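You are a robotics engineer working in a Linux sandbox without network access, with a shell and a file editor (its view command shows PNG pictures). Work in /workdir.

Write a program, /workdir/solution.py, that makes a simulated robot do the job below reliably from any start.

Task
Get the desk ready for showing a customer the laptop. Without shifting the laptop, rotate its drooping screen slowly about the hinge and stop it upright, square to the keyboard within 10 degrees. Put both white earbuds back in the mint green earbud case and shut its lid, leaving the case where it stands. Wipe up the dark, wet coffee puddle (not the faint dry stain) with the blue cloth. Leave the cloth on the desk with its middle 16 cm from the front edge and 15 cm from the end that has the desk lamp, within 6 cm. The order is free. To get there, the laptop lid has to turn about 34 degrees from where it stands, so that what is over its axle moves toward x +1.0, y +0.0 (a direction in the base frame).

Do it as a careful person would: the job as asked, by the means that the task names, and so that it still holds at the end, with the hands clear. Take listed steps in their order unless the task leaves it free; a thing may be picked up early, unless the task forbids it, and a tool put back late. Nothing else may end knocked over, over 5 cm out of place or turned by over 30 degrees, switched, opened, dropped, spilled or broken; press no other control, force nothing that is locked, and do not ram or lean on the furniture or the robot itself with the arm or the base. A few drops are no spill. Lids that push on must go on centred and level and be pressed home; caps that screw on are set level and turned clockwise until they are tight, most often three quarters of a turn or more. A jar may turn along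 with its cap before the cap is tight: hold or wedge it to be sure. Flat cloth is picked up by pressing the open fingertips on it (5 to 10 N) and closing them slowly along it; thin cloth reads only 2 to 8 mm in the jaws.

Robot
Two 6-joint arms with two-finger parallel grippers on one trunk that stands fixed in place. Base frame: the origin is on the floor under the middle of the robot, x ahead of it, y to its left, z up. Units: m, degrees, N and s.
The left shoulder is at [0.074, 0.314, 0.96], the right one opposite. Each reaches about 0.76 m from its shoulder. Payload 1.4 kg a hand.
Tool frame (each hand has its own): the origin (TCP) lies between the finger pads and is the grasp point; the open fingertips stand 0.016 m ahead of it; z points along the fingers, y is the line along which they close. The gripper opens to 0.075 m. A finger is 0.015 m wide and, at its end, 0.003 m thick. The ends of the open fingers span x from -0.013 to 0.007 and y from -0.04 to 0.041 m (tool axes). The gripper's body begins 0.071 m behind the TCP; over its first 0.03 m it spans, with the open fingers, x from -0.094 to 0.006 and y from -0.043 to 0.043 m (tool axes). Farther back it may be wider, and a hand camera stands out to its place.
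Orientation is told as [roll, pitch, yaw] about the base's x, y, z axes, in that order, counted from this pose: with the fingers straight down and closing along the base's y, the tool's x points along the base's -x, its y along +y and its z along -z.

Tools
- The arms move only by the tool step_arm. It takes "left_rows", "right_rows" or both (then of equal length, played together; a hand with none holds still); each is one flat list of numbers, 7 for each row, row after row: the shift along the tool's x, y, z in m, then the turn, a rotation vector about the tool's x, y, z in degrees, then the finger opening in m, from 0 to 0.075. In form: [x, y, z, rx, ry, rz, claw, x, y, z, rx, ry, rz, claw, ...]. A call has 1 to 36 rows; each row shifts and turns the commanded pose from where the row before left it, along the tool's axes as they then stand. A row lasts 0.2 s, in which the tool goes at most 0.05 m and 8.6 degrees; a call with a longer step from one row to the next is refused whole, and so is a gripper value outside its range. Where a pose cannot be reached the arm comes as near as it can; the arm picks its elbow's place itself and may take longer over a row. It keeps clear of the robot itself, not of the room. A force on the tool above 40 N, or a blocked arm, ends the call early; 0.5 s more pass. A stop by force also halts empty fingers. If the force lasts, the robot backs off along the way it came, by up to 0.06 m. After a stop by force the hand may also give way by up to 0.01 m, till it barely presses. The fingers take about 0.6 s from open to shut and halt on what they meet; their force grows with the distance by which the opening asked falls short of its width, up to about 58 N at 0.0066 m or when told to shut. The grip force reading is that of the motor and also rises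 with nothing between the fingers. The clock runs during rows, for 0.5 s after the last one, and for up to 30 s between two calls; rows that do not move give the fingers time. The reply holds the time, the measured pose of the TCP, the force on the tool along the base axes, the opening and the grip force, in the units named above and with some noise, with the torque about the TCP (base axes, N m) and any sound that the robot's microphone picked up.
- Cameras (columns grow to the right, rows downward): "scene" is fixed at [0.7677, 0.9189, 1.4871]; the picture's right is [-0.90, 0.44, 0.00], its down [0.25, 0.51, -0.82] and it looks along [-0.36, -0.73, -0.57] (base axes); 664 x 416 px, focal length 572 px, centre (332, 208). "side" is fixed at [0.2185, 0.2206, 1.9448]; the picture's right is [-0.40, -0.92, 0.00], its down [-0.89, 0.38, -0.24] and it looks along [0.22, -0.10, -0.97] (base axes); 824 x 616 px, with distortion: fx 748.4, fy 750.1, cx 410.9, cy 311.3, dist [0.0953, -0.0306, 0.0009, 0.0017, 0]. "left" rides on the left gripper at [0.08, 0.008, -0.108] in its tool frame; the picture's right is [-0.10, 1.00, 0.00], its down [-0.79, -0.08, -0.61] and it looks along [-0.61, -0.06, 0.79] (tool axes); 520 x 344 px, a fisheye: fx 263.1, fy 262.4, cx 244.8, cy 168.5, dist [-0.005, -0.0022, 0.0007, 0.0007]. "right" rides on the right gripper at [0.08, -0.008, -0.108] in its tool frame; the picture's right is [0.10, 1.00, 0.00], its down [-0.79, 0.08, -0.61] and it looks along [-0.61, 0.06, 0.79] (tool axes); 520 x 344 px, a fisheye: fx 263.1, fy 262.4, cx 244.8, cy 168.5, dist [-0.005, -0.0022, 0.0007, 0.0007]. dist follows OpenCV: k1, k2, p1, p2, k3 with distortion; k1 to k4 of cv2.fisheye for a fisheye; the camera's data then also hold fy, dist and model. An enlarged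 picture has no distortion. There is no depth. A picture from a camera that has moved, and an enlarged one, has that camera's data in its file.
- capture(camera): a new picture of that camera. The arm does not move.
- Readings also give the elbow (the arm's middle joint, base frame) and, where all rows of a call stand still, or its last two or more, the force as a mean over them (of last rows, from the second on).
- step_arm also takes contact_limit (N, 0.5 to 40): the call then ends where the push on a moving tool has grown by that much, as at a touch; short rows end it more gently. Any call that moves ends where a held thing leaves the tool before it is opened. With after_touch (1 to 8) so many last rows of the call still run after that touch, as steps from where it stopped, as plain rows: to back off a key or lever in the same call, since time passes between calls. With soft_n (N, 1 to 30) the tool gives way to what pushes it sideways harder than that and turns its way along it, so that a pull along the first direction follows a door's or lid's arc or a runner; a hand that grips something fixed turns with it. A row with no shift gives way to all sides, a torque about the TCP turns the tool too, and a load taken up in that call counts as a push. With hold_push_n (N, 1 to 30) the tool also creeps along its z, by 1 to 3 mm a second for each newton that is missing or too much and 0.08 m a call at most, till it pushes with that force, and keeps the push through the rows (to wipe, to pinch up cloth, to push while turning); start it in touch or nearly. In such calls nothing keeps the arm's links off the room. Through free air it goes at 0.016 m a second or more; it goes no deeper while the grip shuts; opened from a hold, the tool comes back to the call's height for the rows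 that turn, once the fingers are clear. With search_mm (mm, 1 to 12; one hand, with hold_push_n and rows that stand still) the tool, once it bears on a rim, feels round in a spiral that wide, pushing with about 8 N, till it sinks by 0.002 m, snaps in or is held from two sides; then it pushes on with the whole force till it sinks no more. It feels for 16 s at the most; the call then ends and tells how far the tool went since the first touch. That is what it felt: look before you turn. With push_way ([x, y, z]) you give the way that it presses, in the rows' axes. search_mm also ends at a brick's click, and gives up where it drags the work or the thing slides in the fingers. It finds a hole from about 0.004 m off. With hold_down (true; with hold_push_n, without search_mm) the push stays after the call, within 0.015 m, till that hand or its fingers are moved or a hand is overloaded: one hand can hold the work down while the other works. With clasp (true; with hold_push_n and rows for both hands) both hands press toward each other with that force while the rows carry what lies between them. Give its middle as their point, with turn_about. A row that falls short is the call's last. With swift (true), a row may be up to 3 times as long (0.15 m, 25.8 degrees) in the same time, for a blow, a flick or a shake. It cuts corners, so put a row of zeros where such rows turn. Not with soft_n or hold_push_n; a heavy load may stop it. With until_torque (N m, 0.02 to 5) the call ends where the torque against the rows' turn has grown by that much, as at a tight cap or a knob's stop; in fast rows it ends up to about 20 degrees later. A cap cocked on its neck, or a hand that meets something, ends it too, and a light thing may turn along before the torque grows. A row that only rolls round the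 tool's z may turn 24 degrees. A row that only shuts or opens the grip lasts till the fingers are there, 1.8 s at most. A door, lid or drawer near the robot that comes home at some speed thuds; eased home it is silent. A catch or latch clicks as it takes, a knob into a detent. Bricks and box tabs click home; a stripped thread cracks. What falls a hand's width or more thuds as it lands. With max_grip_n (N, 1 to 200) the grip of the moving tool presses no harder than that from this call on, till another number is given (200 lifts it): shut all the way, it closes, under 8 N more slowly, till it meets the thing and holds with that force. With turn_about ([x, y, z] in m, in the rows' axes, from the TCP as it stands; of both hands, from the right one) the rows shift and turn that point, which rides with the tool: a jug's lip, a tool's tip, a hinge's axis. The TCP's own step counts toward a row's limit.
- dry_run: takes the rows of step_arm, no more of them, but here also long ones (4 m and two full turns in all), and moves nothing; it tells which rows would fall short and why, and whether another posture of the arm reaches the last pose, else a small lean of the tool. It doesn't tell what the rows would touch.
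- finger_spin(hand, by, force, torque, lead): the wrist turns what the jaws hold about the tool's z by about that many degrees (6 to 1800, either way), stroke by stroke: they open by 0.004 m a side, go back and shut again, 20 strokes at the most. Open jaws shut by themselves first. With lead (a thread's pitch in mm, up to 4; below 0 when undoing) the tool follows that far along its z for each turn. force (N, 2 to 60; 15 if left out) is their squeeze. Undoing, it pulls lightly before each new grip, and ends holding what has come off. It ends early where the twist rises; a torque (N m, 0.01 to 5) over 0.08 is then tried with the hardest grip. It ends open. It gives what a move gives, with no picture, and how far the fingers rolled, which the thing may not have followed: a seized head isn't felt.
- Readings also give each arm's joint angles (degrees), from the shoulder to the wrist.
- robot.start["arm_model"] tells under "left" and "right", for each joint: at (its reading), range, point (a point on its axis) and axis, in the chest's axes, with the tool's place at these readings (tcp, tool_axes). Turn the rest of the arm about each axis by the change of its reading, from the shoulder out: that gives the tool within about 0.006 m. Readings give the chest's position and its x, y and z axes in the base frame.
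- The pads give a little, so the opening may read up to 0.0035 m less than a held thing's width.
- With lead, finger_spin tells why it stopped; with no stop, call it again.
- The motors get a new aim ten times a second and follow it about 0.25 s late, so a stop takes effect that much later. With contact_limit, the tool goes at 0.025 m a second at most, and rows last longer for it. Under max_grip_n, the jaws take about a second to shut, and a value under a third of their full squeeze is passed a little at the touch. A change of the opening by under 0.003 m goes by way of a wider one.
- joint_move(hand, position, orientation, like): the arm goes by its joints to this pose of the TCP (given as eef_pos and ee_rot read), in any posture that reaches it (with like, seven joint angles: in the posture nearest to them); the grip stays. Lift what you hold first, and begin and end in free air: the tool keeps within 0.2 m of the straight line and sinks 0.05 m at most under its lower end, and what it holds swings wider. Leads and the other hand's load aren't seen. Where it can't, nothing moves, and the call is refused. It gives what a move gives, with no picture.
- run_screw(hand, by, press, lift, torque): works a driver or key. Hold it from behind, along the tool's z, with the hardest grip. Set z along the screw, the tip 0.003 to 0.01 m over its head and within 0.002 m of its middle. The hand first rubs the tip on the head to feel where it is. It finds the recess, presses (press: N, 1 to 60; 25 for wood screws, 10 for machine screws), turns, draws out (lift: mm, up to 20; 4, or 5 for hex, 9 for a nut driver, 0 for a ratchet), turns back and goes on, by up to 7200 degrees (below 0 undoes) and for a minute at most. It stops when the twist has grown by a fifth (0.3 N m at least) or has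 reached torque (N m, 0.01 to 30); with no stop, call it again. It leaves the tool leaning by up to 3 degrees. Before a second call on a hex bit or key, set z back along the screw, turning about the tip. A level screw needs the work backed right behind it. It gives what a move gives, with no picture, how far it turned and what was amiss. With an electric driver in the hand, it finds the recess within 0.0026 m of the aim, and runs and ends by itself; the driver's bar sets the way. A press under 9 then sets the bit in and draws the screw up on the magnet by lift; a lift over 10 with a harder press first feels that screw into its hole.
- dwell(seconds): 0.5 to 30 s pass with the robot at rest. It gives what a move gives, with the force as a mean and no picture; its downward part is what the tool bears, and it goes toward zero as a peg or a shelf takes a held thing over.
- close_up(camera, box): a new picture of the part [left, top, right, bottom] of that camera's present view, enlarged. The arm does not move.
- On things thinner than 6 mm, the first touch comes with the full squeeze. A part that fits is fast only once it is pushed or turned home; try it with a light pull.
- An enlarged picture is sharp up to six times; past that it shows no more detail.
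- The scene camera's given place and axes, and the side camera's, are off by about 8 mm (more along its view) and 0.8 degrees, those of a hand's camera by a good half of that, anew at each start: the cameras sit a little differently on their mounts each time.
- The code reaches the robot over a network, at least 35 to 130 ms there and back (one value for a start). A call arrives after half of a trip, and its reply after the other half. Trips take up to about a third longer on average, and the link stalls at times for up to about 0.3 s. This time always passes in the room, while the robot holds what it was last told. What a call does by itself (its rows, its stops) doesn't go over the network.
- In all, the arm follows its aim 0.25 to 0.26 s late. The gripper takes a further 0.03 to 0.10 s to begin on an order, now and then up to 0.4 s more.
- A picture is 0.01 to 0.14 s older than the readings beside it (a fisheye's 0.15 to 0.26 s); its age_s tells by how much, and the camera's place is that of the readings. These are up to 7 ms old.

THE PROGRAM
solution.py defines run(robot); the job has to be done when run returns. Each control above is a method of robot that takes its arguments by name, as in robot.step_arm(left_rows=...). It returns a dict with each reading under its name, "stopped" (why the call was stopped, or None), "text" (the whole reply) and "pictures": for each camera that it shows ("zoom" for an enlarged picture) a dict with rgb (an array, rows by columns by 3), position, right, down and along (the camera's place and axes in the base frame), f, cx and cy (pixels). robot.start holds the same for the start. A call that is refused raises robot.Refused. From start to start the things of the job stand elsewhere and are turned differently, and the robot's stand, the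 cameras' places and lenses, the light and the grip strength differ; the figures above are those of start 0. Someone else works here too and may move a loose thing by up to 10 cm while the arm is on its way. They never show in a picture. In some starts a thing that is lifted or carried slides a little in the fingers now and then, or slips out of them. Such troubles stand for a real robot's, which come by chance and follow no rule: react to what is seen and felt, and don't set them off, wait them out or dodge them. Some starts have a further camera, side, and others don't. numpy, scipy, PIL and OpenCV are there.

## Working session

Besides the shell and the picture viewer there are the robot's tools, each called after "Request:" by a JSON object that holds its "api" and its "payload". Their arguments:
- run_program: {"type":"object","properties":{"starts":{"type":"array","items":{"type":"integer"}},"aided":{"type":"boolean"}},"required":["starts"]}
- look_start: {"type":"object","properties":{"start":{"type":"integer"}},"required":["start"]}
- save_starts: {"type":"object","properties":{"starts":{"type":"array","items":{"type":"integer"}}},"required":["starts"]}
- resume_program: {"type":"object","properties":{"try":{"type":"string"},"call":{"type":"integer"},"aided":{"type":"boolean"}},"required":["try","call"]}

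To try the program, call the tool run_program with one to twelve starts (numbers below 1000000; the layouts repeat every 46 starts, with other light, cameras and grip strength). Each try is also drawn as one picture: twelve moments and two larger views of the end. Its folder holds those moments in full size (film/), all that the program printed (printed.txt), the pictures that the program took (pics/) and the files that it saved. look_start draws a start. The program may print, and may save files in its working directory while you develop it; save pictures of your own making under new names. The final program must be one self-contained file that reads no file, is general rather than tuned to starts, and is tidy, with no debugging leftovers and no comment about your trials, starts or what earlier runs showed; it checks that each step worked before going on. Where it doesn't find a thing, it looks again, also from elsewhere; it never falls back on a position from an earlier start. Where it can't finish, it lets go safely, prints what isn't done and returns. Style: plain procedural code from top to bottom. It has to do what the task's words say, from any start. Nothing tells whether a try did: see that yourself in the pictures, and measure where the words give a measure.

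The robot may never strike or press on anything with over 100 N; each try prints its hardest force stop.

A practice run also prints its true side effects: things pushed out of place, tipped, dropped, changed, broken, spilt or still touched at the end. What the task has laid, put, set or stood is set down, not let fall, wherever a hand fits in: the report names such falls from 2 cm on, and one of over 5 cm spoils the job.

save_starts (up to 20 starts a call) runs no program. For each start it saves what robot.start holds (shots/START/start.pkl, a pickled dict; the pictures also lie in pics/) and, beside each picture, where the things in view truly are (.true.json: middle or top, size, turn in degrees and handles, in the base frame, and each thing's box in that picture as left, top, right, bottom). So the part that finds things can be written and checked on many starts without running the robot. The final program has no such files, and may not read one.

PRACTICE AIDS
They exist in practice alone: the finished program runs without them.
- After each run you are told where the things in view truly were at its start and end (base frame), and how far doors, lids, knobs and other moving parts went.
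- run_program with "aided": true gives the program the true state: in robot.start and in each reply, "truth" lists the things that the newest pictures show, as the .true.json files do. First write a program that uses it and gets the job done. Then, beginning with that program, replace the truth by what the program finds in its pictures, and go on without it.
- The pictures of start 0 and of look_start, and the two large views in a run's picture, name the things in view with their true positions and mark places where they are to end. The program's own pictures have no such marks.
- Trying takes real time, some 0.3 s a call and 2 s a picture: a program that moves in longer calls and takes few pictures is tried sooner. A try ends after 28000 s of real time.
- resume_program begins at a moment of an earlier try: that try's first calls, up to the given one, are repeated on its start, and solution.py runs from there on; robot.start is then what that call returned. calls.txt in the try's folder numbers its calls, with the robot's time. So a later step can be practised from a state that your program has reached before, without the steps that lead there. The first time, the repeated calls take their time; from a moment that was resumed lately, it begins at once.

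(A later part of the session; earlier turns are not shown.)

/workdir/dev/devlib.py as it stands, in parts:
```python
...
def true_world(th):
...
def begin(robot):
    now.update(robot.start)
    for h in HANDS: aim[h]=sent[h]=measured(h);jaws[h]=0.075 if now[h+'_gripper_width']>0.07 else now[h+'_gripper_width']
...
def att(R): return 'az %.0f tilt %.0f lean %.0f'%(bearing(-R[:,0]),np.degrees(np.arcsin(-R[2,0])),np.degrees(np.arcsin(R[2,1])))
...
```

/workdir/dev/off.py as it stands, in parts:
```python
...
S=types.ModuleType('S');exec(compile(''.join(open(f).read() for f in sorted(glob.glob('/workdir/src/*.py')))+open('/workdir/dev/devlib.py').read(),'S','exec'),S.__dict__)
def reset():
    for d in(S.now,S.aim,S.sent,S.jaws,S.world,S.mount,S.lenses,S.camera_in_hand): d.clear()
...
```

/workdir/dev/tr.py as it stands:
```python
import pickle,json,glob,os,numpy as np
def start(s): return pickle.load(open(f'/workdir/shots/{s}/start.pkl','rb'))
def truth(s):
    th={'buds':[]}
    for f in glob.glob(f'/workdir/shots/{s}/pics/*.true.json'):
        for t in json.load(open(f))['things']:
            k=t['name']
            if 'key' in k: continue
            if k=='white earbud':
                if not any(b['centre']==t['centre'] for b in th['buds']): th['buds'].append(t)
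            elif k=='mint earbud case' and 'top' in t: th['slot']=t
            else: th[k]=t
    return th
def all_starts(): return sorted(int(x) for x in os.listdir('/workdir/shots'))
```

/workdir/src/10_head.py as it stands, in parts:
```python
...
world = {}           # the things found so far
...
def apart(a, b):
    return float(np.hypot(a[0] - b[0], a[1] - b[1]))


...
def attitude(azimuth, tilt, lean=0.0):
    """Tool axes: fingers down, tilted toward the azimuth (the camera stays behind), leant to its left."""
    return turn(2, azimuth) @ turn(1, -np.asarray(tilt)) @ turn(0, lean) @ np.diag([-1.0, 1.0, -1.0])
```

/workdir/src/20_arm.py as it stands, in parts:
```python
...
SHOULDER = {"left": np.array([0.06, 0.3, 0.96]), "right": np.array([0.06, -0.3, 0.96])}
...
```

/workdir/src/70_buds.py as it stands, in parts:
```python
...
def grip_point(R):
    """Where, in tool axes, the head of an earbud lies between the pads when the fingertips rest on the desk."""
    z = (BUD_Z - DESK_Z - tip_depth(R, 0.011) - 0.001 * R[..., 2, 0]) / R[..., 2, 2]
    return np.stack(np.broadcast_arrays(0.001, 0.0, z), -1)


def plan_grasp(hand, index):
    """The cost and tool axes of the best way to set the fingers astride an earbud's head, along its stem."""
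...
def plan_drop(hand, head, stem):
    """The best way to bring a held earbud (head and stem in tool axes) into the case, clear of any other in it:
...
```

```bash
cd /workdir && for s in 3 42 7 5; do echo == $s; cat runs/022_start$s/log.txt; done
```

```text
== 3
5 #4 at=366.4 -420.8 750.0 ya=0.335 [-3.5 -4.4  0.9] [ 5.3  2.5 -4. ]
15 #5 look_at_laptop at=616.4 345.2 767.0 ya=-0.144 an=55.1
20 #6 find_puddle side [ 94.4 518.1] area 50
20 #7 find_cloth side [369.8 329.7] area 241
28 #9 see_case True r at=494.3 -155.4 763.9 ya=316 an=111 mi=0.451 sh=1 err [-0.5  1.  -2.7]
28 #9 look_into_case []
36 #10 loose_buds ['at=571.8 77.1 755.6 ya=141 co=0.875 li=0.973', 'at=521.4 32.9 755.6 ya=84 co=0.875 li=0.962']
48 #11 see_bud True l at=564.8 88.1 755.6 ya=140 ed=1.03
51 #12 see_bud True l at=569.9 91.8 755.6 ya=140 ed=1.04
56 #12 touch_down pick_bud l want [567.9  93.5 766.9] err [-6.4  2.3 -2.5] F [-6.3, 2.1, 6.2]
56 #13 see_bud True l at=573.0 89.4 752.9 ya=140 ed=1.04
62 #13 touch_down pick_bud l want [577.6  88.8 764.4] err [-4.5  0.7  0. ] F [-0.6, 1.5, 7.4]
62 #14 see_bud True l at=575.1 87.7 753.0 ya=140 ed=1.05
67 #14 pick_bud left az -40 tilt 18 lean -0 head [ 0.8  0.  11.7] stem [ 0.96 -0.   -0.29] w 0.0109
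72 #15 see_case True l at=498.5 -143.7 753.4 ya=320 an=108 mi=0.783 sh=0.563 err [-2.1  0.7 -4.5]
73 #16 see_case True l at=502.5 -142.5 755.9 ya=320 an=113 mi=0.636 sh=0.514 err [-0.9 -1.3  0.6]
80 #16 settle drop_in_case az -27 tilt 36 lean -5 [-0.2  0.1 -0.4]
86 #16 settle drop_in_case az -27 tilt 36 lean -5 [-0.9 -0.6  1.4]
90 #16 drop_in_case left az -27 tilt 36 lean -5 body [[7.2, 8.9], [-11.3, 4.5]]
110 #17 see_case True r at=493.3 -154.4 764.0 ya=315 an=109 mi=0.465 sh=0.774 err [-0.6  0.4 -1.6]
110 #17 look_into_case [([6.8, 8.5], -167, 1.02)]
117 #18 loose_buds ['at=521.0 33.3 755.6 ya=81 co=0.874 li=0.958']
129 #19 see_bud True r at=516.7 37.6 755.6 ya=78 ed=1.02
132 #20 see_bud True r at=517.8 37.6 755.6 ya=78 ed=0.963
137 #20 touch_down pick_bud r want [515.7  33.7 767.5] err [-4.4 -4.3  1.3] F [-4.7, -2.7, 6.1]
137 #21 see_bud True r at=518.5 32.9 756.2 ya=76 ed=0.831
142 #21 touch_down pick_bud r want [521.   33.5 768.8] err [-3.9 -1.3  0.3] F [2.2, 1.2, 6.9]
142 #22 see_bud True r at=518.2 34.6 756.3 ya=78 ed=0.83
147 #22 pick_bud right az 78 tilt 24 lean -5 head [ 2.8  0.  12.8] stem [-0.92  0.01  0.4 ] w 0.0112
156 #23 see_case True r at=496.6 -156.1 763.6 ya=314 an=111 mi=0.712 sh=0.387 err [-0.5 -2.2 -2.9]
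157 #24 see_case True r at=496.8 -154.3 763.0 ya=314 an=110 mi=0.548 sh=0.428 err [-2.2 -0.2 -2.3]
163 #24 settle drop_in_case az -28 tilt 18 lean 0 [ 0.3 -0.7 -0.2]
170 #24 settle drop_in_case az -28 tilt 18 lean 0 [-1.2  0.  -0.7]
173 #24 drop_in_case right az -28 tilt 18 lean 0 body [[-7.0, -8.2], [11.3, -3.1]]
174 #25 see_case True r at=494.8 -155.8 765.0 ya=316 an=110 mi=0.327 sh=1 err [-0.4 -2.5 -4.3]
174 #25 look_into_case [([6.8, 8.0], -170, 1.03), ([0.5, -7.1], 12, 1.01)]
180 #26 see_case True r at=489.6 -153.8 764.6 ya=315 an=112 mi=0.285 sh=0.981 err [-0.3 -2.3 -7.3]
186 #26 settle shut_lid az 46 tilt 20 lean 14 [-0.7  0.1 -0.1]
197 #26 heard: click
203 #27 see_case True r at=492.3 -155.3 764.8 ya=313 an=-1.55 mi=0.429 sh=1 err [-1.3 -1.9 -1. ]
== 42
4 #4 at=-112.7 -468.5 750.0 ya=-46 [ 3.1  8.1 -3.3] [ 3.9  4.4 -2.1]
15 #5 look_at_laptop at=599.7 -111.7 767.0 ya=-43.2 an=56.3
19 #6 find_puddle side [ 95.9 517.5] area 44
19 #7 find_cloth side [379.1 333.6] area 237
29 #9 see_case True r at=251.4 -320.3 766.1 ya=37.5 an=109 mi=0.305 sh=1 err [ 1.3 -1.4  0.2]
29 #9 look_into_case []
36 #10 loose_buds ['at=207.3 -260.8 755.6 ya=123 co=0.829 li=0.965', 'at=368.9 -250.1 755.6 ya=213 co=0.688 li=0.952']
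48 #11 see_bud True r at=204.3 -259.8 755.6 ya=128 ed=1
51 #12 see_bud True r at=203.5 -259.8 755.6 ya=126 ed=0.981
55 #12 touch_down pick_bud r want [ 208.4 -255.3  768.1] err [3.6 2.4 2.5] F [2.0, 2.6, 13.0]
55 #13 see_bud True r at=203.8 -259.2 755.0 ya=124 ed=0.917
60 #13 touch_down pick_bud r want [ 205.  -257.2  770.6] err [2.5 2.9 0.4] F [-0.8, 0.1, 9.3]
60 #14 see_bud True r at=203.7 -259.2 755.2 ya=126 ed=0.985
65 #14 pick_bud right az 83 tilt -18 lean 17 head [ 0.3 -0.  16.9] stem [-0.96  0.3  -0.  ] w 0.0109
79 #15 see_case True r at=254.1 -322.0 764.8 ya=37.2 an=110 mi=0.237 sh=0.669 err [-2.6 -1.2 -2.4]
80 #16 see_case True r at=254.0 -322.6 765.6 ya=37.2 an=110 mi=0.272 sh=0.783 err [-2.2  0.7 -1.3]
84 #16 settle drop_in_case az -83 tilt 6 lean -0 [ 0.1  0.5 -0.4]
90 #16 settle drop_in_case az -83 tilt 6 lean -0 [ 1.8 -0.8  1.3]
93 #16 drop_in_case right az -83 tilt 6 lean -0 body [[-4.8, 10.3], [-9.0, -8.2]]
99 #17 see_case True r at=251.3 -320.5 766.0 ya=37.1 an=110 mi=0.306 sh=1 err [-1.7 -0.1 -1.8]
99 #17 look_into_case [([-7.0, 4.5], -95, 0.99)]
106 #18 loose_buds ['at=368.9 -249.7 755.6 ya=213 co=0.68 li=0.951']
114 #19 see_bud True r at=371.2 -245.7 755.6 ya=210 ed=1.05
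117 #20 see_bud True r at=371.2 -246.3 755.6 ya=210 ed=1.05
122 #20 touch_down pick_bud r want [ 370.  -247.   766.8] err [-6.5 -2.  -1. ] F [-2.4, 1.1, 9.1]
122 #21 see_bud True r at=371.5 -248.0 754.5 ya=210 ed=1.05
127 #21 touch_down pick_bud r want [ 377.2 -246.7  765.8] err [-5.4  0.9  0. ] F [-3.0, 0.1, 7.8]
127 #22 see_bud True r at=370.9 -246.0 754.5 ya=210 ed=1.05
131 #22 touch_down pick_bud r want [ 375.3 -247.5  765.8] err [-2.5 -1.6  0.1] F [-1.3, 0.4, 8.3]
131 #23 see_bud True r at=371.2 -247.7 754.7 ya=210 ed=1.05
136 #23 touch_down pick_bud r want [ 372.7 -246.8  765.9] err [-5.2 -0.9 -0.1] F [-1.2, -0.8, 9.1]
136 #24 see_bud True r at=370.9 -246.0 754.5 ya=210 ed=1.05
142 #24 pick_bud right az 30 tilt 12 lean -0 head [-1.6 -0.  11.8] stem [ 0.98  0.   -0.19] w 0.0109
151 #25 see_case True r at=254.5 -321.2 764.7 ya=37.2 an=110 mi=0.358 sh=0.774 err [-1.3  2.  -2.7]
152 #26 see_case True r at=254.9 -321.8 764.9 ya=37 an=110 mi=0.385 sh=0.842 err [3.4 0.8 2.6]
156 #26 settle drop_in_case az -68 tilt 12 lean 6 [-0.5  0.6 -0. ]
162 #26 settle drop_in_case az -68 tilt 12 lean 6 [-1.7  1.  -0.7]
165 #26 drop_in_case right az -68 tilt 12 lean 6 body [[3.7, -10.2], [8.2, 8.3]]
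171 #27 see_case True r at=252.9 -319.5 766.1 ya=37.6 an=116 mi=0.331 sh=1 err [-3.1  1.6 -2.6]
171 #27 look_into_case [([6.3, -8.7], 72, 1.0), ([-12.1, 6.7], -92, 0.99)]
176 #28 see_case True r at=254.1 -318.7 762.9 ya=37.2 an=118 mi=0.341 sh=1 err [-2.3  0.2 -4.5]
182 #28 settle shut_lid az -52 tilt -0 lean -20 [0.4 0.2 0.9]
193 #28 heard: click
201 #29 see_case True r at=244.8 -324.6 766.9 ya=37 an=-0.305 mi=0.256 sh=1 err [-2.2  0.9 -3.2]
== 7
4 #4 at=-83.9 -428.5 750.0 ya=-45.4 [-2.1 -1.7  4.6] [-5.1 -1.   4. ]
15 #5 look_at_laptop at=641.2 -72.3 767.0 ya=-45.3 an=55.8
19 #6 find_puddle side [ 96.7 501.3] area 50
19 #7 find_cloth side [371.5 314.6] area 236
26 #9 see_case True r at=249.8 -441.3 762.2 ya=85.6 an=114 mi=0.289 sh=1 err [-1.5  0.8 -2.9]
26 #9 look_into_case []
30 #10 loose_buds ['at=414.9 -262.2 755.6 ya=255 co=0.911 li=0.964', 'at=325.9 -251.3 755.6 ya=114 co=0.866 li=0.946']
40 #11 see_bud True r at=446.9 -253.7 755.6 ya=262 ed=1.05
43 #12 see_bud True r at=441.9 -255.0 755.6 ya=264 ed=1.05
48 #12 touch_down pick_bud r want [ 441.7 -256.3  766.8] err [-2.7 -0.1  2.4] F [0.6, 0.2, 8.8]
48 #13 see_bud True r at=439.2 -258.4 757.8 ya=262 ed=1.04
52 #13 touch_down pick_bud r want [ 441.8 -259.7  769.2] err [-0.4  1.   0.1] F [3.1, 0.2, 7.9]
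52 #14 see_bud True r at=438.9 -258.4 758.0 ya=262 ed=1.03
57 #14 pick_bud right az 82 tilt 12 lean 0 head [ 2.4  0.  11.1] stem [ 0.98 -0.   -0.21] w 0.011
63 #15 see_case True r at=254.6 -442.2 770.1 ya=88.1 an=110 mi=0.51 sh=0.759 err [-0.2 -0.9  0.8]
64 #16 see_case True r at=252.9 -444.3 767.2 ya=88.3 an=110 mi=0.675 sh=0.8 err [-1.  -0.8 -2. ]
67 #16 settle drop_in_case az 21 tilt 24 lean 0 [-0.1  0.2 -0.3]
70 #16 settle drop_in_case az 21 tilt 24 lean 0 [-0.5  0.4 -0.1]
73 #16 drop_in_case right az 21 tilt 24 lean 0 body [[-1.6, -11.3], [-11.1, 5.2]]
77 #17 see_case True r at=250.5 -445.5 760.4 ya=84.5 an=114 mi=0.341 sh=1 err [-0.7  1.5 -2.6]
77 #17 look_into_case [([-2.3, -13.3], 112, 1.0)]
82 #18 loose_buds ['at=325.9 -251.3 755.6 ya=114 co=0.867 li=0.946']
94 #19 see_bud True r at=352.8 -242.9 755.6 ya=114 ed=1.03
98 #20 see_bud True r at=349.5 -244.6 755.6 ya=114 ed=0.94
102 #20 touch_down pick_bud r want [ 350.  -245.8  766.8] err [-3.  -1.3  2.4] F [0.6, -0.3, 11.1]
102 #21 see_bud True r at=349.8 -247.0 757.8 ya=114 ed=0.849
106 #21 touch_down pick_bud r want [ 353.5 -247.   769.2] err [-2.7 -0.8  0.1] F [1.0, 0.3, 9.1]
106 #22 see_bud True r at=350.1 -247.4 757.9 ya=114 ed=0.841
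112 #22 pick_bud right az 114 tilt 12 lean 0 head [ 1.8  0.  11.3] stem [-0.98 -0.    0.21] w 0.0113
120 #23 see_case True r at=255.1 -443.7 770.0 ya=87.6 an=111 mi=0.46 sh=0.529 err [ 0.1 -1.6  0.7]
122 #24 see_case True r at=253.6 -444.9 765.5 ya=87.7 an=111 mi=0.453 sh=0.697 err [-1.8 -1.1 -2.3]
129 #24 settle drop_in_case az 19 tilt 18 lean 6 [-0.1  0.  -1.3]
133 #24 settle drop_in_case az 19 tilt 18 lean 6 [-0.4  0.   0.7]
136 #24 drop_in_case right az 19 tilt 18 lean 6 body [[0.5, 10.8], [10.3, -5.4]]
140 #25 see_case True r at=250.1 -445.4 760.1 ya=84.4 an=114 mi=0.337 sh=1 err [-1.4  0.3 -3. ]
140 #25 look_into_case [([-2.3, -13.3], 112, 1.01), ([1.5, 8.6], -50, 0.96)]
144 #26 see_case True r at=263.3 -435.9 767.8 ya=84.6 an=114 mi=0.352 sh=0.733 err [-0.  -1.1 -0.1]
150 #26 settle shut_lid az -6 tilt -5 lean -15 [-0.8 -0.2 -0.3]
160 #26 heard: click
166 #27 see_case True r at=251.5 -451.4 762.1 ya=82.5 an=0.877 mi=0.368 sh=1 err [-0.4 -1.  -2.3]
== 5
5 #4 at=359.3 -421.7 750.0 ya=-0.881 [ 3.6  4.1 -5.6] [ 7.3  4.8 -5. ]
14 #5 look_at_laptop at=605.7 364.7 767.0 ya=2.77 an=55.7
19 #6 find_puddle side [105.8 528.5] area 50
19 #7 find_cloth side [389.6 343.7] area 243
28 #9 see_case True r at=509.4 -221.1 765.3 ya=215 an=106 mi=0.328 sh=1 err [-1.4  3.1 -3.6]
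28 #9 look_into_case []
35 #10 loose_buds ['at=470.4 -124.8 755.6 ya=237 co=0.525 li=0.971', 'at=638.8 22.8 755.6 ya=174 co=0.678 li=0.96']
43 #11 see_bud True r at=453.3 -136.2 755.6 ya=242 ed=1.04
46 #12 see_bud True r at=454.6 -136.8 755.6 ya=242 ed=1.03
52 #12 touch_down pick_bud r want [ 454.  -138.   766.8] err [-7.  -2.8 -3.4] F [-3.5, -0.5, 7.9]
52 #13 see_bud True r at=457.0 -132.4 751.9 ya=240 ed=0.995
57 #13 touch_down pick_bud r want [ 463.7 -130.6  763.4] err [-3.2 -2.   0. ] F [-2.6, -1.3, 8.6]
57 #14 see_bud True r at=457.7 -131.8 752.0 ya=240 ed=1.04
63 #14 pick_bud right az 62 tilt 12 lean 0 head [ 2.8  0.  11.1] stem [ 0.98  0.01 -0.2 ] w 0.0111
73 #15 see_case True r at=511.5 -220.0 763.8 ya=217 an=109 mi=0.357 sh=0.688 err [-1.6  0.3 -4.2]
74 #16 see_case True r at=511.4 -217.9 765.4 ya=217 an=109 mi=0.372 sh=0.653 err [-3.   0.2 -5.4]
80 #16 settle drop_in_case az -87 tilt 18 lean -6 [ 0.4  0.6 -0.8]
86 #16 settle drop_in_case az -87 tilt 18 lean -6 [-0.2  0.5  0.1]
89 #16 drop_in_case right az -87 tilt 18 lean -6 body [[-1.2, 11.3], [-11.2, -4.8]]
95 #17 see_case True r at=528.4 -214.8 777.1 ya=215 an=111 mi=0.375 sh=1 err [0.8 1.8 6.8]
95 #17 look_into_case [([0.0, 10.6], -119, 0.97)]
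102 #18 loose_buds ['at=638.4 22.8 755.6 ya=168 co=0.681 li=0.939']
113 #19 see_bud True r at=618.1 13.5 755.6 ya=176 ed=0.95
117 #20 see_bud True r at=619.5 17.5 755.6 ya=174 ed=1.02
123 #20 touch_down pick_bud r want [611.4  16.7 766.1] err [-6.7 -5.3 -7.6] F [-3.1, -2.1, 9.2]
123 #21 see_bud False r at=621.3 5.8 747.5 ya=32 ed=0.707
128 #21 touch_down pick_bud r want [620.4  10.6 758.5] err [-3.1 -2.2 -0.1] F [-2.3, 0.7, 7.3]
128 #22 TROUBLE in pick_bud see_bud : no earbud lies where one was seen
134 #23 see_case True r at=510.9 -222.6 768.0 ya=215 an=106 mi=0.365 sh=1 err [-0.7 -0.7 -1. ]
134 #23 look_into_case [([-0.7, 10.7], -119, 0.96)]
140 #24 loose_buds ['at=638.8 22.8 755.6 ya=171 co=0.678 li=0.96']
153 #25 see_bud True r at=613.4 12.4 755.6 ya=176 ed=0.879
156 #26 see_bud True r at=606.6 15.0 755.6 ya=176 ed=0.837
162 #26 touch_down pick_bud r want [598.5  14.2 766.1] err [-6.4 -6.4 -7.9] F [-11.2, -6.1, 8.8]
162 #27 see_bud False r at=609.1 13.7 747.2 ya=198 ed=0.826
167 #27 touch_down pick_bud r want [607.9  19.6 758.2] err [-2.6 -2.1  0.3] F [-2.0, -0.2, 7.8]
167 #28 see_bud False r at=615.8 17.8 747.4 ya=12 ed=0.718
171 #28 touch_down pick_bud r want [610.5  19.3 758.5] err [-3.8 -2.6 -0.2] F [-6.0, -2.8, 8.1]
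171 #29 see_bud True r at=613.8 26.2 747.0 ya=2 ed=0.71
176 #29 touch_down pick_bud r want [609.8  28.  758.3] err [-3.3 -3.9  0.4] F [1.7, 1.4, 8.6]
176 #30 see_bud True r at=616.6 17.1 747.5 ya=8 ed=0.738
182 #30 TROUBLE in pack_bud pick_bud : an earbud was not caught by its head
192 #31 see_case True r at=509.6 -220.9 764.7 ya=215 an=109 mi=0.542 sh=1 err [-0.6 -1.1  0.3]
192 #31 look_into_case [([0.4, 10.6], -119, 0.98)]
198 #32 loose_buds ['at=640.2 33.2 755.6 ya=180 co=0.663 li=0.967']
210 #33 see_bud True r at=617.3 23.7 755.6 ya=184 ed=1.03
214 #34 see_bud True r at=607.1 21.1 755.6 ya=180 ed=0.846
219 #34 touch_down pick_bud r want [599.1  19.1 766.1] err [-7.  -7.5 -8.6] F [-3.0, -1.8, 10.5]
219 #35 see_bud False r at=612.3 22.1 746.4 ya=202 ed=0.873
224 #35 touch_down pick_bud r want [611.9  28.1 757.5] err [-3.1 -3.3  0. ] F [-5.8, -3.3, 8.1]
224 #36 see_bud False r at=612.5 26.9 746.1 ya=2 ed=0.718
229 #36 touch_down pick_bud r want [607.9  28.3 757.5] err [-3.  -4.3  0.2] F [0.6, 0.8, 7.6]
229 #37 see_bud True r at=615.4 21.2 746.5 ya=-2 ed=0.742
234 #37 touch_down pick_bud r want [610.7  23.8 757.7] err [-3.5 -2.7 -0.3] F [-1.8, -1.3, 8.4]
234 #38 TROUBLE in pick_bud see_bud : no earbud lies where one was seen
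240 #39 see_case True r at=510.0 -221.4 763.2 ya=215 an=109 mi=0.448 sh=1 err [-1.7 -0.6 -1.2]
240 #39 look_into_case [([0.5, 10.6], -119, 0.99)]
247 #40 loose_buds ['at=640.2 33.2 755.6 ya=180 co=0.664 li=0.968']
258 #41 see_bud True r at=617.8 23.2 755.6 ya=182 ed=0.964
261 #42 see_bud True r at=601.0 20.6 755.6 ya=186 ed=0.704
268 #42 touch_down pick_bud r want [593.   18.9 766.1] err [-8.7 -5.7 -8.3] F [-3.6, -1.3, 10.1]
268 #43 see_bud True r at=609.2 23.0 746.9 ya=198 ed=0.848
273 #43 touch_down pick_bud r want [610.4  27.5 757.8] err [-3.6 -2.4 -0.1] F [-5.0, -2.8, 9.3]
273 #44 see_bud False r at=612.7 28.2 746.4 ya=28 ed=0.714
278 #44 TROUBLE in pack_bud pick_bud : an earbud was not caught by its head
288 #45 see_case True r at=510.6 -221.2 763.5 ya=215 an=110 mi=0.47 sh=1 err [-1.6  0.2 -2.6]
288 #45 look_into_case [([0.5, 10.6], -119, 0.98)]
295 #46 loose_buds ['at=641.0 36.5 755.6 ya=183 co=0.672 li=0.957']
308 #47 see_bud True r at=618.4 26.2 755.6 ya=186 ed=1.01
311 #48 see_bud True r at=607.6 24.6 755.6 ya=186 ed=0.815
317 #48 touch_down pick_bud r want [599.6  22.4 766.1] err [-7.9 -6.3 -8.4] F [-8.1, -5.0, 9.0]
317 #49 see_bud False r at=614.4 25.6 746.4 ya=210 ed=0.853
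322 #49 touch_down pick_bud r want [615.   30.1 757.7] err [-3.9 -2.4 -0.3] F [-3.1, -0.6, 8.9]
322 #50 see_bud False r at=620.2 39.3 746.0 ya=16 ed=0.752
327 #50 touch_down pick_bud r want [616.4  39.6 757.4] err [-3.  -1.   0.1] F [-2.6, -1.4, 8.0]
327 #51 TROUBLE in pick_bud see_bud : no earbud lies where one was seen
333 #52 see_case True r at=512.4 -220.2 764.5 ya=215 an=110 mi=0.423 sh=1 err [-6.   0.7 -4.7]
333 #52 look_into_case [([0.5, 10.6], -119, 0.98)]
340 #53 loose_buds ['at=641.0 36.5 755.6 ya=183 co=0.687 li=0.959']
352 #54 see_bud True r at=619.6 26.8 755.6 ya=186 ed=0.977
355 #55 see_bud True r at=614.4 27.5 755.6 ya=188 ed=0.872
361 #55 touch_down pick_bud r want [606.4  25.3 766.1] err [-7.4 -6.3 -8.5] F [-4.3, -2.4, 9.4]
361 #56 see_bud False r at=616.5 26.2 746.3 ya=222 ed=0.81
366 #56 touch_down pick_bud r want [616.6  30.6 757.6] err [-3.2 -1.9 -0.1] F [-6.1, -3.2, 7.5]
366 #57 see_bud False r at=617.5 31.9 746.2 ya=20 ed=0.705
370 #57 touch_down pick_bud r want [613.   31.8 757.5] err [-4.4 -3.5  0. ] F [-8.1, -5.8, 8.9]
370 #58 see_bud True r at=617.6 39.9 746.2 ya=14 ed=0.742
375 #58 touch_down pick_bud r want [614.3  41.4 757.5] err [-3.9 -2.3  0. ] F [-2.3, -1.5, 7.5]
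375 #59 see_bud True r at=618.0 42.0 746.3 ya=14 ed=0.719
381 #59 TROUBLE in pack_bud pick_bud : an earbud was not caught by its head
391 #60 see_case True r at=512.7 -221.1 765.6 ya=215 an=110 mi=0.518 sh=1 err [-7.  -2.4 -6.6]
391 #60 look_into_case [([0.5, 10.6], -119, 0.98)]
397 #61 loose_buds ['at=649.1 50.6 755.6 ya=189 co=0.687 li=0.97']
408 #62 see_bud True r at=629.7 42.9 755.6 ya=192 ed=0.964
412 #63 see_bud False r at=621.3 44.9 755.6 ya=64 ed=0.788
418 #63 touch_down pick_bud r want [613.6  40.3 766.5] err [-9.1 -5.2 -8.7] F [-5.7, -4.1, 9.9]
418 #64 see_bud True r at=615.3 44.3 745.1 ya=56 ed=0.789
422 #64 touch_down pick_bud r want [617.3  45.3 757.8] err [-2.8 -2.3 -0.2] F [-4.6, -2.4, 7.7]
422 #65 see_bud True r at=626.5 44.9 744.9 ya=74 ed=0.776
427 #65 touch_down pick_bud r want [621.9  42.9 757.6] err [-3.2 -1.1 -0.4] F [-12.9, -6.3, 8.5]
427 #66 see_bud True r at=621.9 42.8 744.5 ya=72 ed=0.781
431 #66 touch_down pick_bud r want [617.6  39.5 757.2] err [-3.4 -2.1  0.2] F [-3.3, -0.7, 8.6]
431 #67 see_bud True r at=629.7 39.8 744.7 ya=86 ed=0.778
438 #67 TROUBLE in pack_bud pick_bud : an earbud was not caught by its head
448 #68 see_case True r at=509.0 -223.1 767.1 ya=215 an=106 mi=0.381 sh=1 err [-3.4 -1.9 -1.1]
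448 #68 look_into_case [([-0.5, 10.6], -121, 0.96)]
```

```bash
cd /workdir && cat dev/show.py dev/off.py && python3 dev/show.py 022_start5 4 400 19 20 21 22 25 26 27 28
```

```text
from off import *
# show.py run cols width ids...
ims=[]
for i in sys.argv[4:]:
    v,d=rec(glob.glob(f'/workdir/runs/{sys.argv[1]}*/rec{int(i):03d}.pkl')[0] if '_' not in sys.argv[1] else f'/workdir/runs/{sys.argv[1]}/rec{int(i):03d}.pkl')
    ims.append(label(outline(v['rgb'],v['clear']),f"{i} {v['camera']} {d['tag']}"))
sheet(ims,int(sys.argv[2]),w=int(sys.argv[3]))
# offline harness: from off import * ; S = the solution's library
import sys,types,glob,numpy as np,cv2
sys.path.insert(0,'/workdir/dev')
from tr import *
np.set_printoptions(precision=4,suppress=True,linewidth=200)
S=types.ModuleType('S');exec(compile(''.join(open(f).read() for f in sorted(glob.glob('/workdir/src/*.py')))+open('/workdir/dev/devlib.py').read(),'S','exec'),S.__dict__)
def reset():
    for d in(S.now,S.aim,S.sent,S.jaws,S.world,S.mount,S.lenses,S.camera_in_hand): d.clear()
def load(s,cams=('side','scene','left','right')):
    reset();st=start(s);S.begin(types.SimpleNamespace(start=st));S.note_cameras(st['pictures'])
    return {c:S.read_picture(c,st['pictures'][c]) for c in cams},S.true_world(truth(s)),truth(s)
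def sheet(ims,cols,out='/workdir/view/a.png',w=None):
    if w: ims=[cv2.resize(i,(w,int(w*i.shape[0]/i.shape[1])),interpolation=cv2.INTER_AREA if i.shape[1]>w else cv2.INTER_CUBIC) for i in ims]
    h=max(i.shape[0] for i in ims);w=max(i.shape[1] for i in ims)
    ims=[np.pad(i,((0,h-i.shape[0]),(0,w-i.shape[1]),(0,0))) for i in ims]
    while len(ims)%cols: ims.append(np.zeros_like(ims[0]))
    cv2.imwrite(out,np.vstack([np.hstack(ims[i:i+cols]) for i in range(0,len(ims),cols)])[:,:,::-1])
def label(im,t): im=np.ascontiguousarray(im);cv2.putText(im,str(t),(4,20),0,0.6,(255,255,0),2);return im
def outline(im,mask,c=(255,0,0)):
    im=np.ascontiguousarray(im).copy();cv2.drawContours(im,cv2.findContours(mask.astype(np.uint8),cv2.RETR_LIST,cv2.CHAIN_APPROX_NONE)[0],-1,c,1);return im
def rec(path):
    """state and view of one recorded picture"""
    d=pickle.load(open(path,'rb'));reset();S.now.update(d.get('now') or fake_now(d));S.now.update(d['reply']);S.world.update(d['world']);S.mount.update(d['mount']);S.camera_in_hand.update(d['cih']);S.aim.update(d['aim'])
    S.holding.clear();S.holding.update(d.get('holding') or {h:1 for h in S.HANDS if 0.003<S.now[h+'_gripper_width']<0.015})
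    cam=d['kw']['camera'];pic=d['reply']['pictures'];pic=pic.get('zoom',pic.get(cam))
    return S.read_picture(cam,pic),d
def run_truth(folder):
    return S.true_world(truth(int(folder.rstrip('/').split('start')[-1])%46))
def fake_now(d):
    n={}
    for h in S.HANDS:
        p,R=d['aim'][h];c=d['reply']['pictures'].get(h)
        if c: R=np.column_stack([c[k] for k in('right','down','along')])@d['cih'][h][1].T;p=c['position']-R@d['cih'][h][0]
        n[h+'_eef_pos']=p;n[h+'_ee_rot']=S.Rotation.from_matrix(R@S.attitude(0,0)).as_euler('xyz',degrees=True);n[h+'_gripper_width']=0.075
    return n
```

View /workdir/view/a.png

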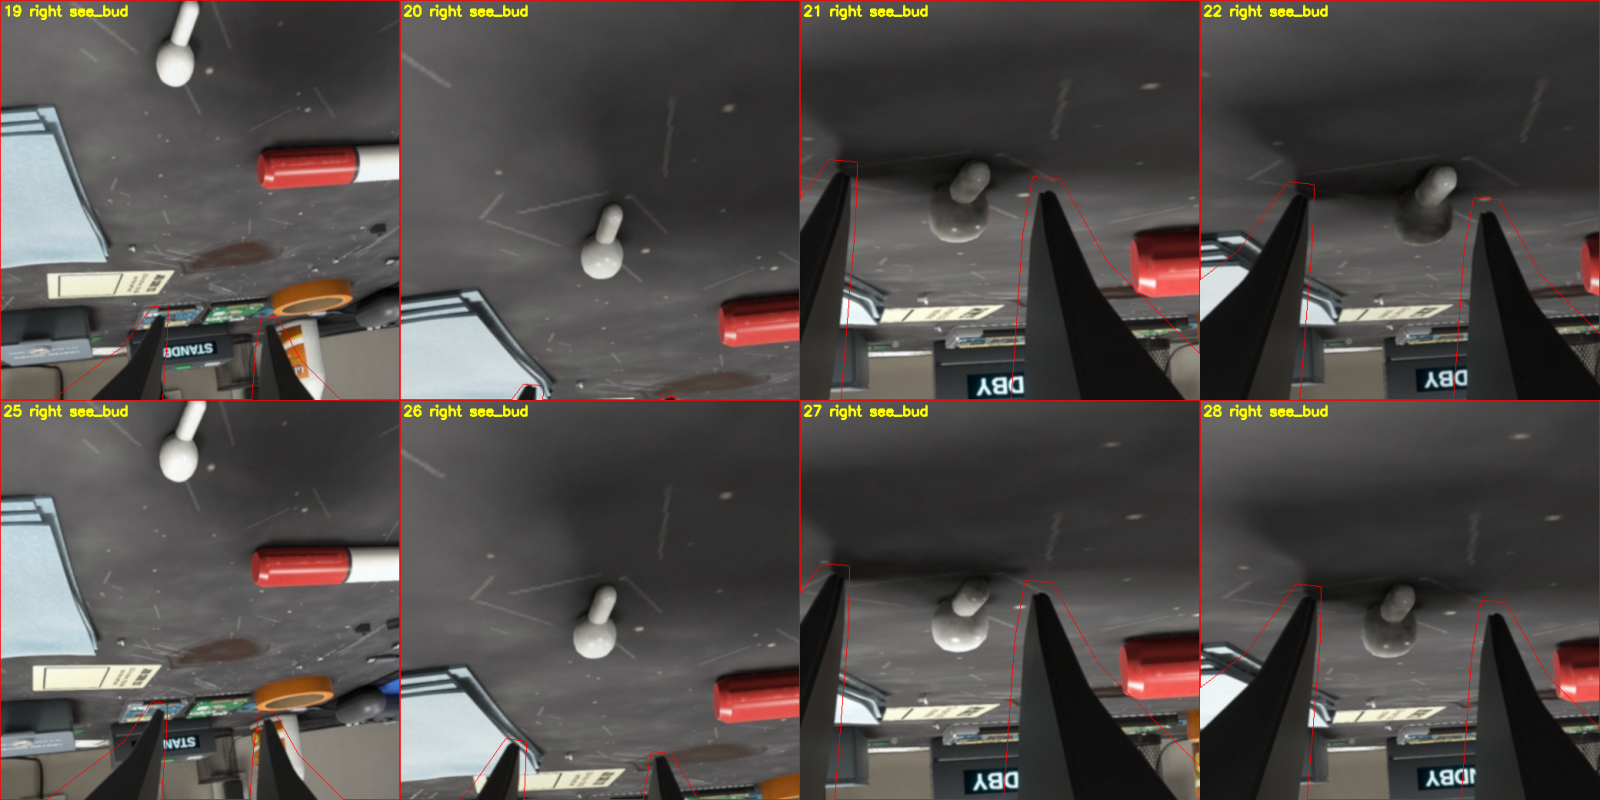

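```bash
cd /workdir && cat > dev/t17.py <<'EOF'
from off import *
# planned grasp/drop attitude for all layouts
for s in range(46):
    reset();st=start(s);S.begin(types.SimpleNamespace(start=st))
    w=S.true_world(truth(s));S.world.update(w);S.world['packed']=[]
    if 'laptop' in S.world: S.world['laptop']['angle']=90
    out=[]
    for i,b in enumerate(S.world['buds']):
        level=S.attitude(0,10)
        g={h:S.plan_grasp(h,i) for h in S.HANDS}
        d={h:S.plan_drop(h,S.grip_point(level),level[0]) for h in S.HANDS}
        h=min(S.HANDS,key=lambda h:g[h][0]+min(d[h][0],30))
        R=g[h][1];cam=R@[0.08,0,-0.108]+[0,0,0.011]
        out.append('%s r%.2f %s el %.0f c%.0f|%.0f'%(h[0],S.apart(b['at'],S.SHOULDER[h]),S.att(R),np.degrees(np.arctan2(cam[2]-0.0056,np.hypot(*cam[:2]))),g[h][0],d[h][0]))
    print(s,' ; '.join(out))
EOF
python3 dev/t17.py; ls runs/*/rec0*.pkl | cut -d/ -f2 | uniq -c
```

```text
0 l r0.50 az 23 tilt 12 lean 0 el 43 c0|2 ; l r0.63 az -74 tilt 36 lean 10 el 19 c5|2
1 l r0.52 az -25 tilt 12 lean 0 el 43 c0|2 ; l r0.56 az -10 tilt 24 lean 0 el 31 c0|2
2 l r0.55 az -142 tilt -0 lean 6 el 54 c1|2 ; l r0.52 az -68 tilt 12 lean 0 el 43 c0|2
3 r r0.57 az 80 tilt 24 lean -5 el 31 c1|2 ; l r0.56 az -42 tilt 24 lean 0 el 31 c0|5
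4 l r0.45 az -76 tilt 18 lean 0 el 37 c0|2 ; l r0.52 az -68 tilt 12 lean 0 el 43 c0|2
5 r r0.43 az 59 tilt 12 lean 0 el 43 c0|3 ; r r0.65 az 7 tilt 42 lean 4 el 14 c4|3
6 r r0.42 az 81 tilt 12 lean 0 el 43 c0|3 ; l r0.61 az 17 tilt 36 lean -5 el 19 c2|5
7 r r0.29 az 112 tilt 12 lean 0 el 43 c0|2 ; r r0.38 az -102 tilt 12 lean 0 el 43 c0|2
8 r r0.42 az 73 tilt 24 lean -5 el 31 c1|3 ; l r0.54 az 28 tilt 18 lean 0 el 37 c0|4
9 r r0.44 az 73 tilt 12 lean 0 el 43 c0|2 ; r r0.53 az -53 tilt 12 lean 6 el 43 c0|2
10 l r0.52 az -71 tilt 12 lean 0 el 43 c0|2 ; l r0.58 az 24 tilt 24 lean -5 el 31 c1|2
11 r r0.36 az 134 tilt 12 lean 0 el 43 c0|2 ; r r0.57 az 59 tilt 24 lean 0 el 31 c0|2
12 r r0.41 az 139 tilt 12 lean 0 el 43 c0|3 ; r r0.63 az -1 tilt 42 lean 0 el 14 c3|3
13 r r0.50 az 81 tilt 12 lean 0 el 43 c0|2 ; l r0.51 az 4 tilt 12 lean 0 el 43 c0|2
14 r r0.51 az 125 tilt 12 lean 0 el 43 c0|2 ; l r0.48 az 49 tilt 12 lean 0 el 43 c0|3
15 r r0.16 az 26 tilt -18 lean 0 el 72 c2|2 ; r r0.37 az 69 tilt 12 lean 0 el 43 c0|2
16 r r0.38 az 137 tilt 12 lean 0 el 43 c0|3 ; r r0.53 az -7 tilt 18 lean 0 el 37 c0|3
17 r r0.46 az 105 tilt 12 lean 0 el 43 c0|2 ; l r0.53 az -63 tilt 18 lean 0 el 37 c0|4
18 r r0.52 az 1 tilt 12 lean 0 el 43 c0|2 ; l r0.58 az 89 tilt -6 lean -12 el 59 c2|5
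19 r r0.49 az -30 tilt 12 lean 0 el 43 c0|2 ; l r0.55 az -40 tilt 18 lean 0 el 37 c0|3
20 l r0.44 az -82 tilt 12 lean 0 el 43 c0|2 ; l r0.47 az -70 tilt 12 lean 0 el 43 c0|2
21 l r0.45 az -15 tilt 36 lean -5 el 19 c3|5 ; l r0.51 az -22 tilt 12 lean 0 el 43 c0|5
22 r r0.50 az 109 tilt 12 lean 0 el 43 c0|2 ; l r0.53 az -40 tilt 18 lean 0 el 37 c0|2
23 r r0.56 az -8 tilt 18 lean 6 el 37 c1|2 ; l r0.54 az 60 tilt 12 lean -6 el 43 c0|3
24 r r0.38 az 88 tilt 12 lean 0 el 43 c0|3 ; r r0.56 az 5 tilt 24 lean 0 el 31 c0|3
25 l r0.49 az -57 tilt 12 lean 0 el 43 c0|3 ; l r0.49 az 9 tilt 12 lean 0 el 43 c0|3
26 r r0.35 az 129 tilt 12 lean 0 el 43 c0|3 ; l r0.55 az -23 tilt 18 lean 0 el 37 c0|3
27 l r0.46 az 44 tilt 12 lean 0 el 43 c0|3 ; l r0.55 az -119 tilt -0 lean 6 el 54 c1|3
28 r r0.46 az 101 tilt -0 lean 0 el 55 c1|2 ; l r0.45 az -45 tilt 12 lean 0 el 43 c0|2
29 r r0.36 az 65 tilt 18 lean 0 el 37 c0|2 ; r r0.52 az -1 tilt 12 lean 0 el 43 c0|2
30 r r0.45 az 44 tilt 12 lean 0 el 43 c0|3 ; l r0.53 az 41 tilt 18 lean 0 el 37 c0|3
31 l r0.42 az 39 tilt 12 lean 0 el 43 c0|2 ; l r0.42 az -66 tilt 12 lean 0 el 43 c0|2
32 l r0.43 az 58 tilt 12 lean 0 el 43 c0|2 ; l r0.45 az 4 tilt 12 lean 0 el 43 c0|2
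33 r r0.57 az 31 tilt 24 lean 0 el 31 c0|2 ; l r0.50 az 63 tilt 12 lean 0 el 43 c0|3
34 r r0.57 az 131 tilt 12 lean -12 el 42 c2|2 ; l r0.59 az -41 tilt 30 lean 0 el 26 c1|6
35 l r0.51 az -13 tilt 12 lean 0 el 43 c0|2 ; l r0.51 az -90 tilt 12 lean 0 el 43 c0|2
36 l r0.41 az -18 tilt 12 lean 0 el 43 c0|2 ; l r0.52 az 94 tilt 6 lean 0 el 49 c0|2
37 l r0.42 az -0 tilt 12 lean 0 el 43 c0|2 ; l r0.43 az -5 tilt 12 lean 0 el 43 c0|2
38 r r0.49 az 54 tilt 12 lean 0 el 43 c0|3 ; l r0.57 az -4 tilt 24 lean 0 el 31 c0|4
39 l r0.43 az -51 tilt 12 lean -6 el 43 c0|2 ; l r0.50 az -59 tilt 12 lean 0 el 43 c0|2
40 l r0.46 az 21 tilt 12 lean 0 el 43 c8|3 ; l r0.49 az -58 tilt 12 lean 0 el 43 c0|3
41 r r0.43 az 110 tilt -0 lean 0 el 55 c1|2 ; l r0.55 az 57 tilt 18 lean -6 el 37 c1|6
42 r r0.15 az 84 tilt -18 lean 17 el 67 c12|3 ; r r0.32 az 31 tilt 12 lean 0 el 43 c0|3
43 r r0.55 az -4 tilt 18 lean 0 el 37 c0|2 ; r r0.61 az 15 tilt 30 lean 5 el 25 c1|2
44 l r0.49 az 27 tilt 12 lean 0 el 43 c0|2 ; l r0.48 az -0 tilt 12 lean 0 el 43 c0|2
45 r r0.55 az 3 tilt 24 lean 0 el 31 c0|2 ; r r0.64 az 68 tilt 36 lean -10 el 19 c3|2
      8 015_start10
      8 015_start3
      8 015_start42
      6 016_start8
     61 017_start8
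     74 018_start8
      5 019_start0
      5 019_start9
     30 020_start0
     33 020_start9
     58 021_start3
     28 021_start8
     28 022_start3
     30 022_start42
     69 022_start5
     28 022_start7
```

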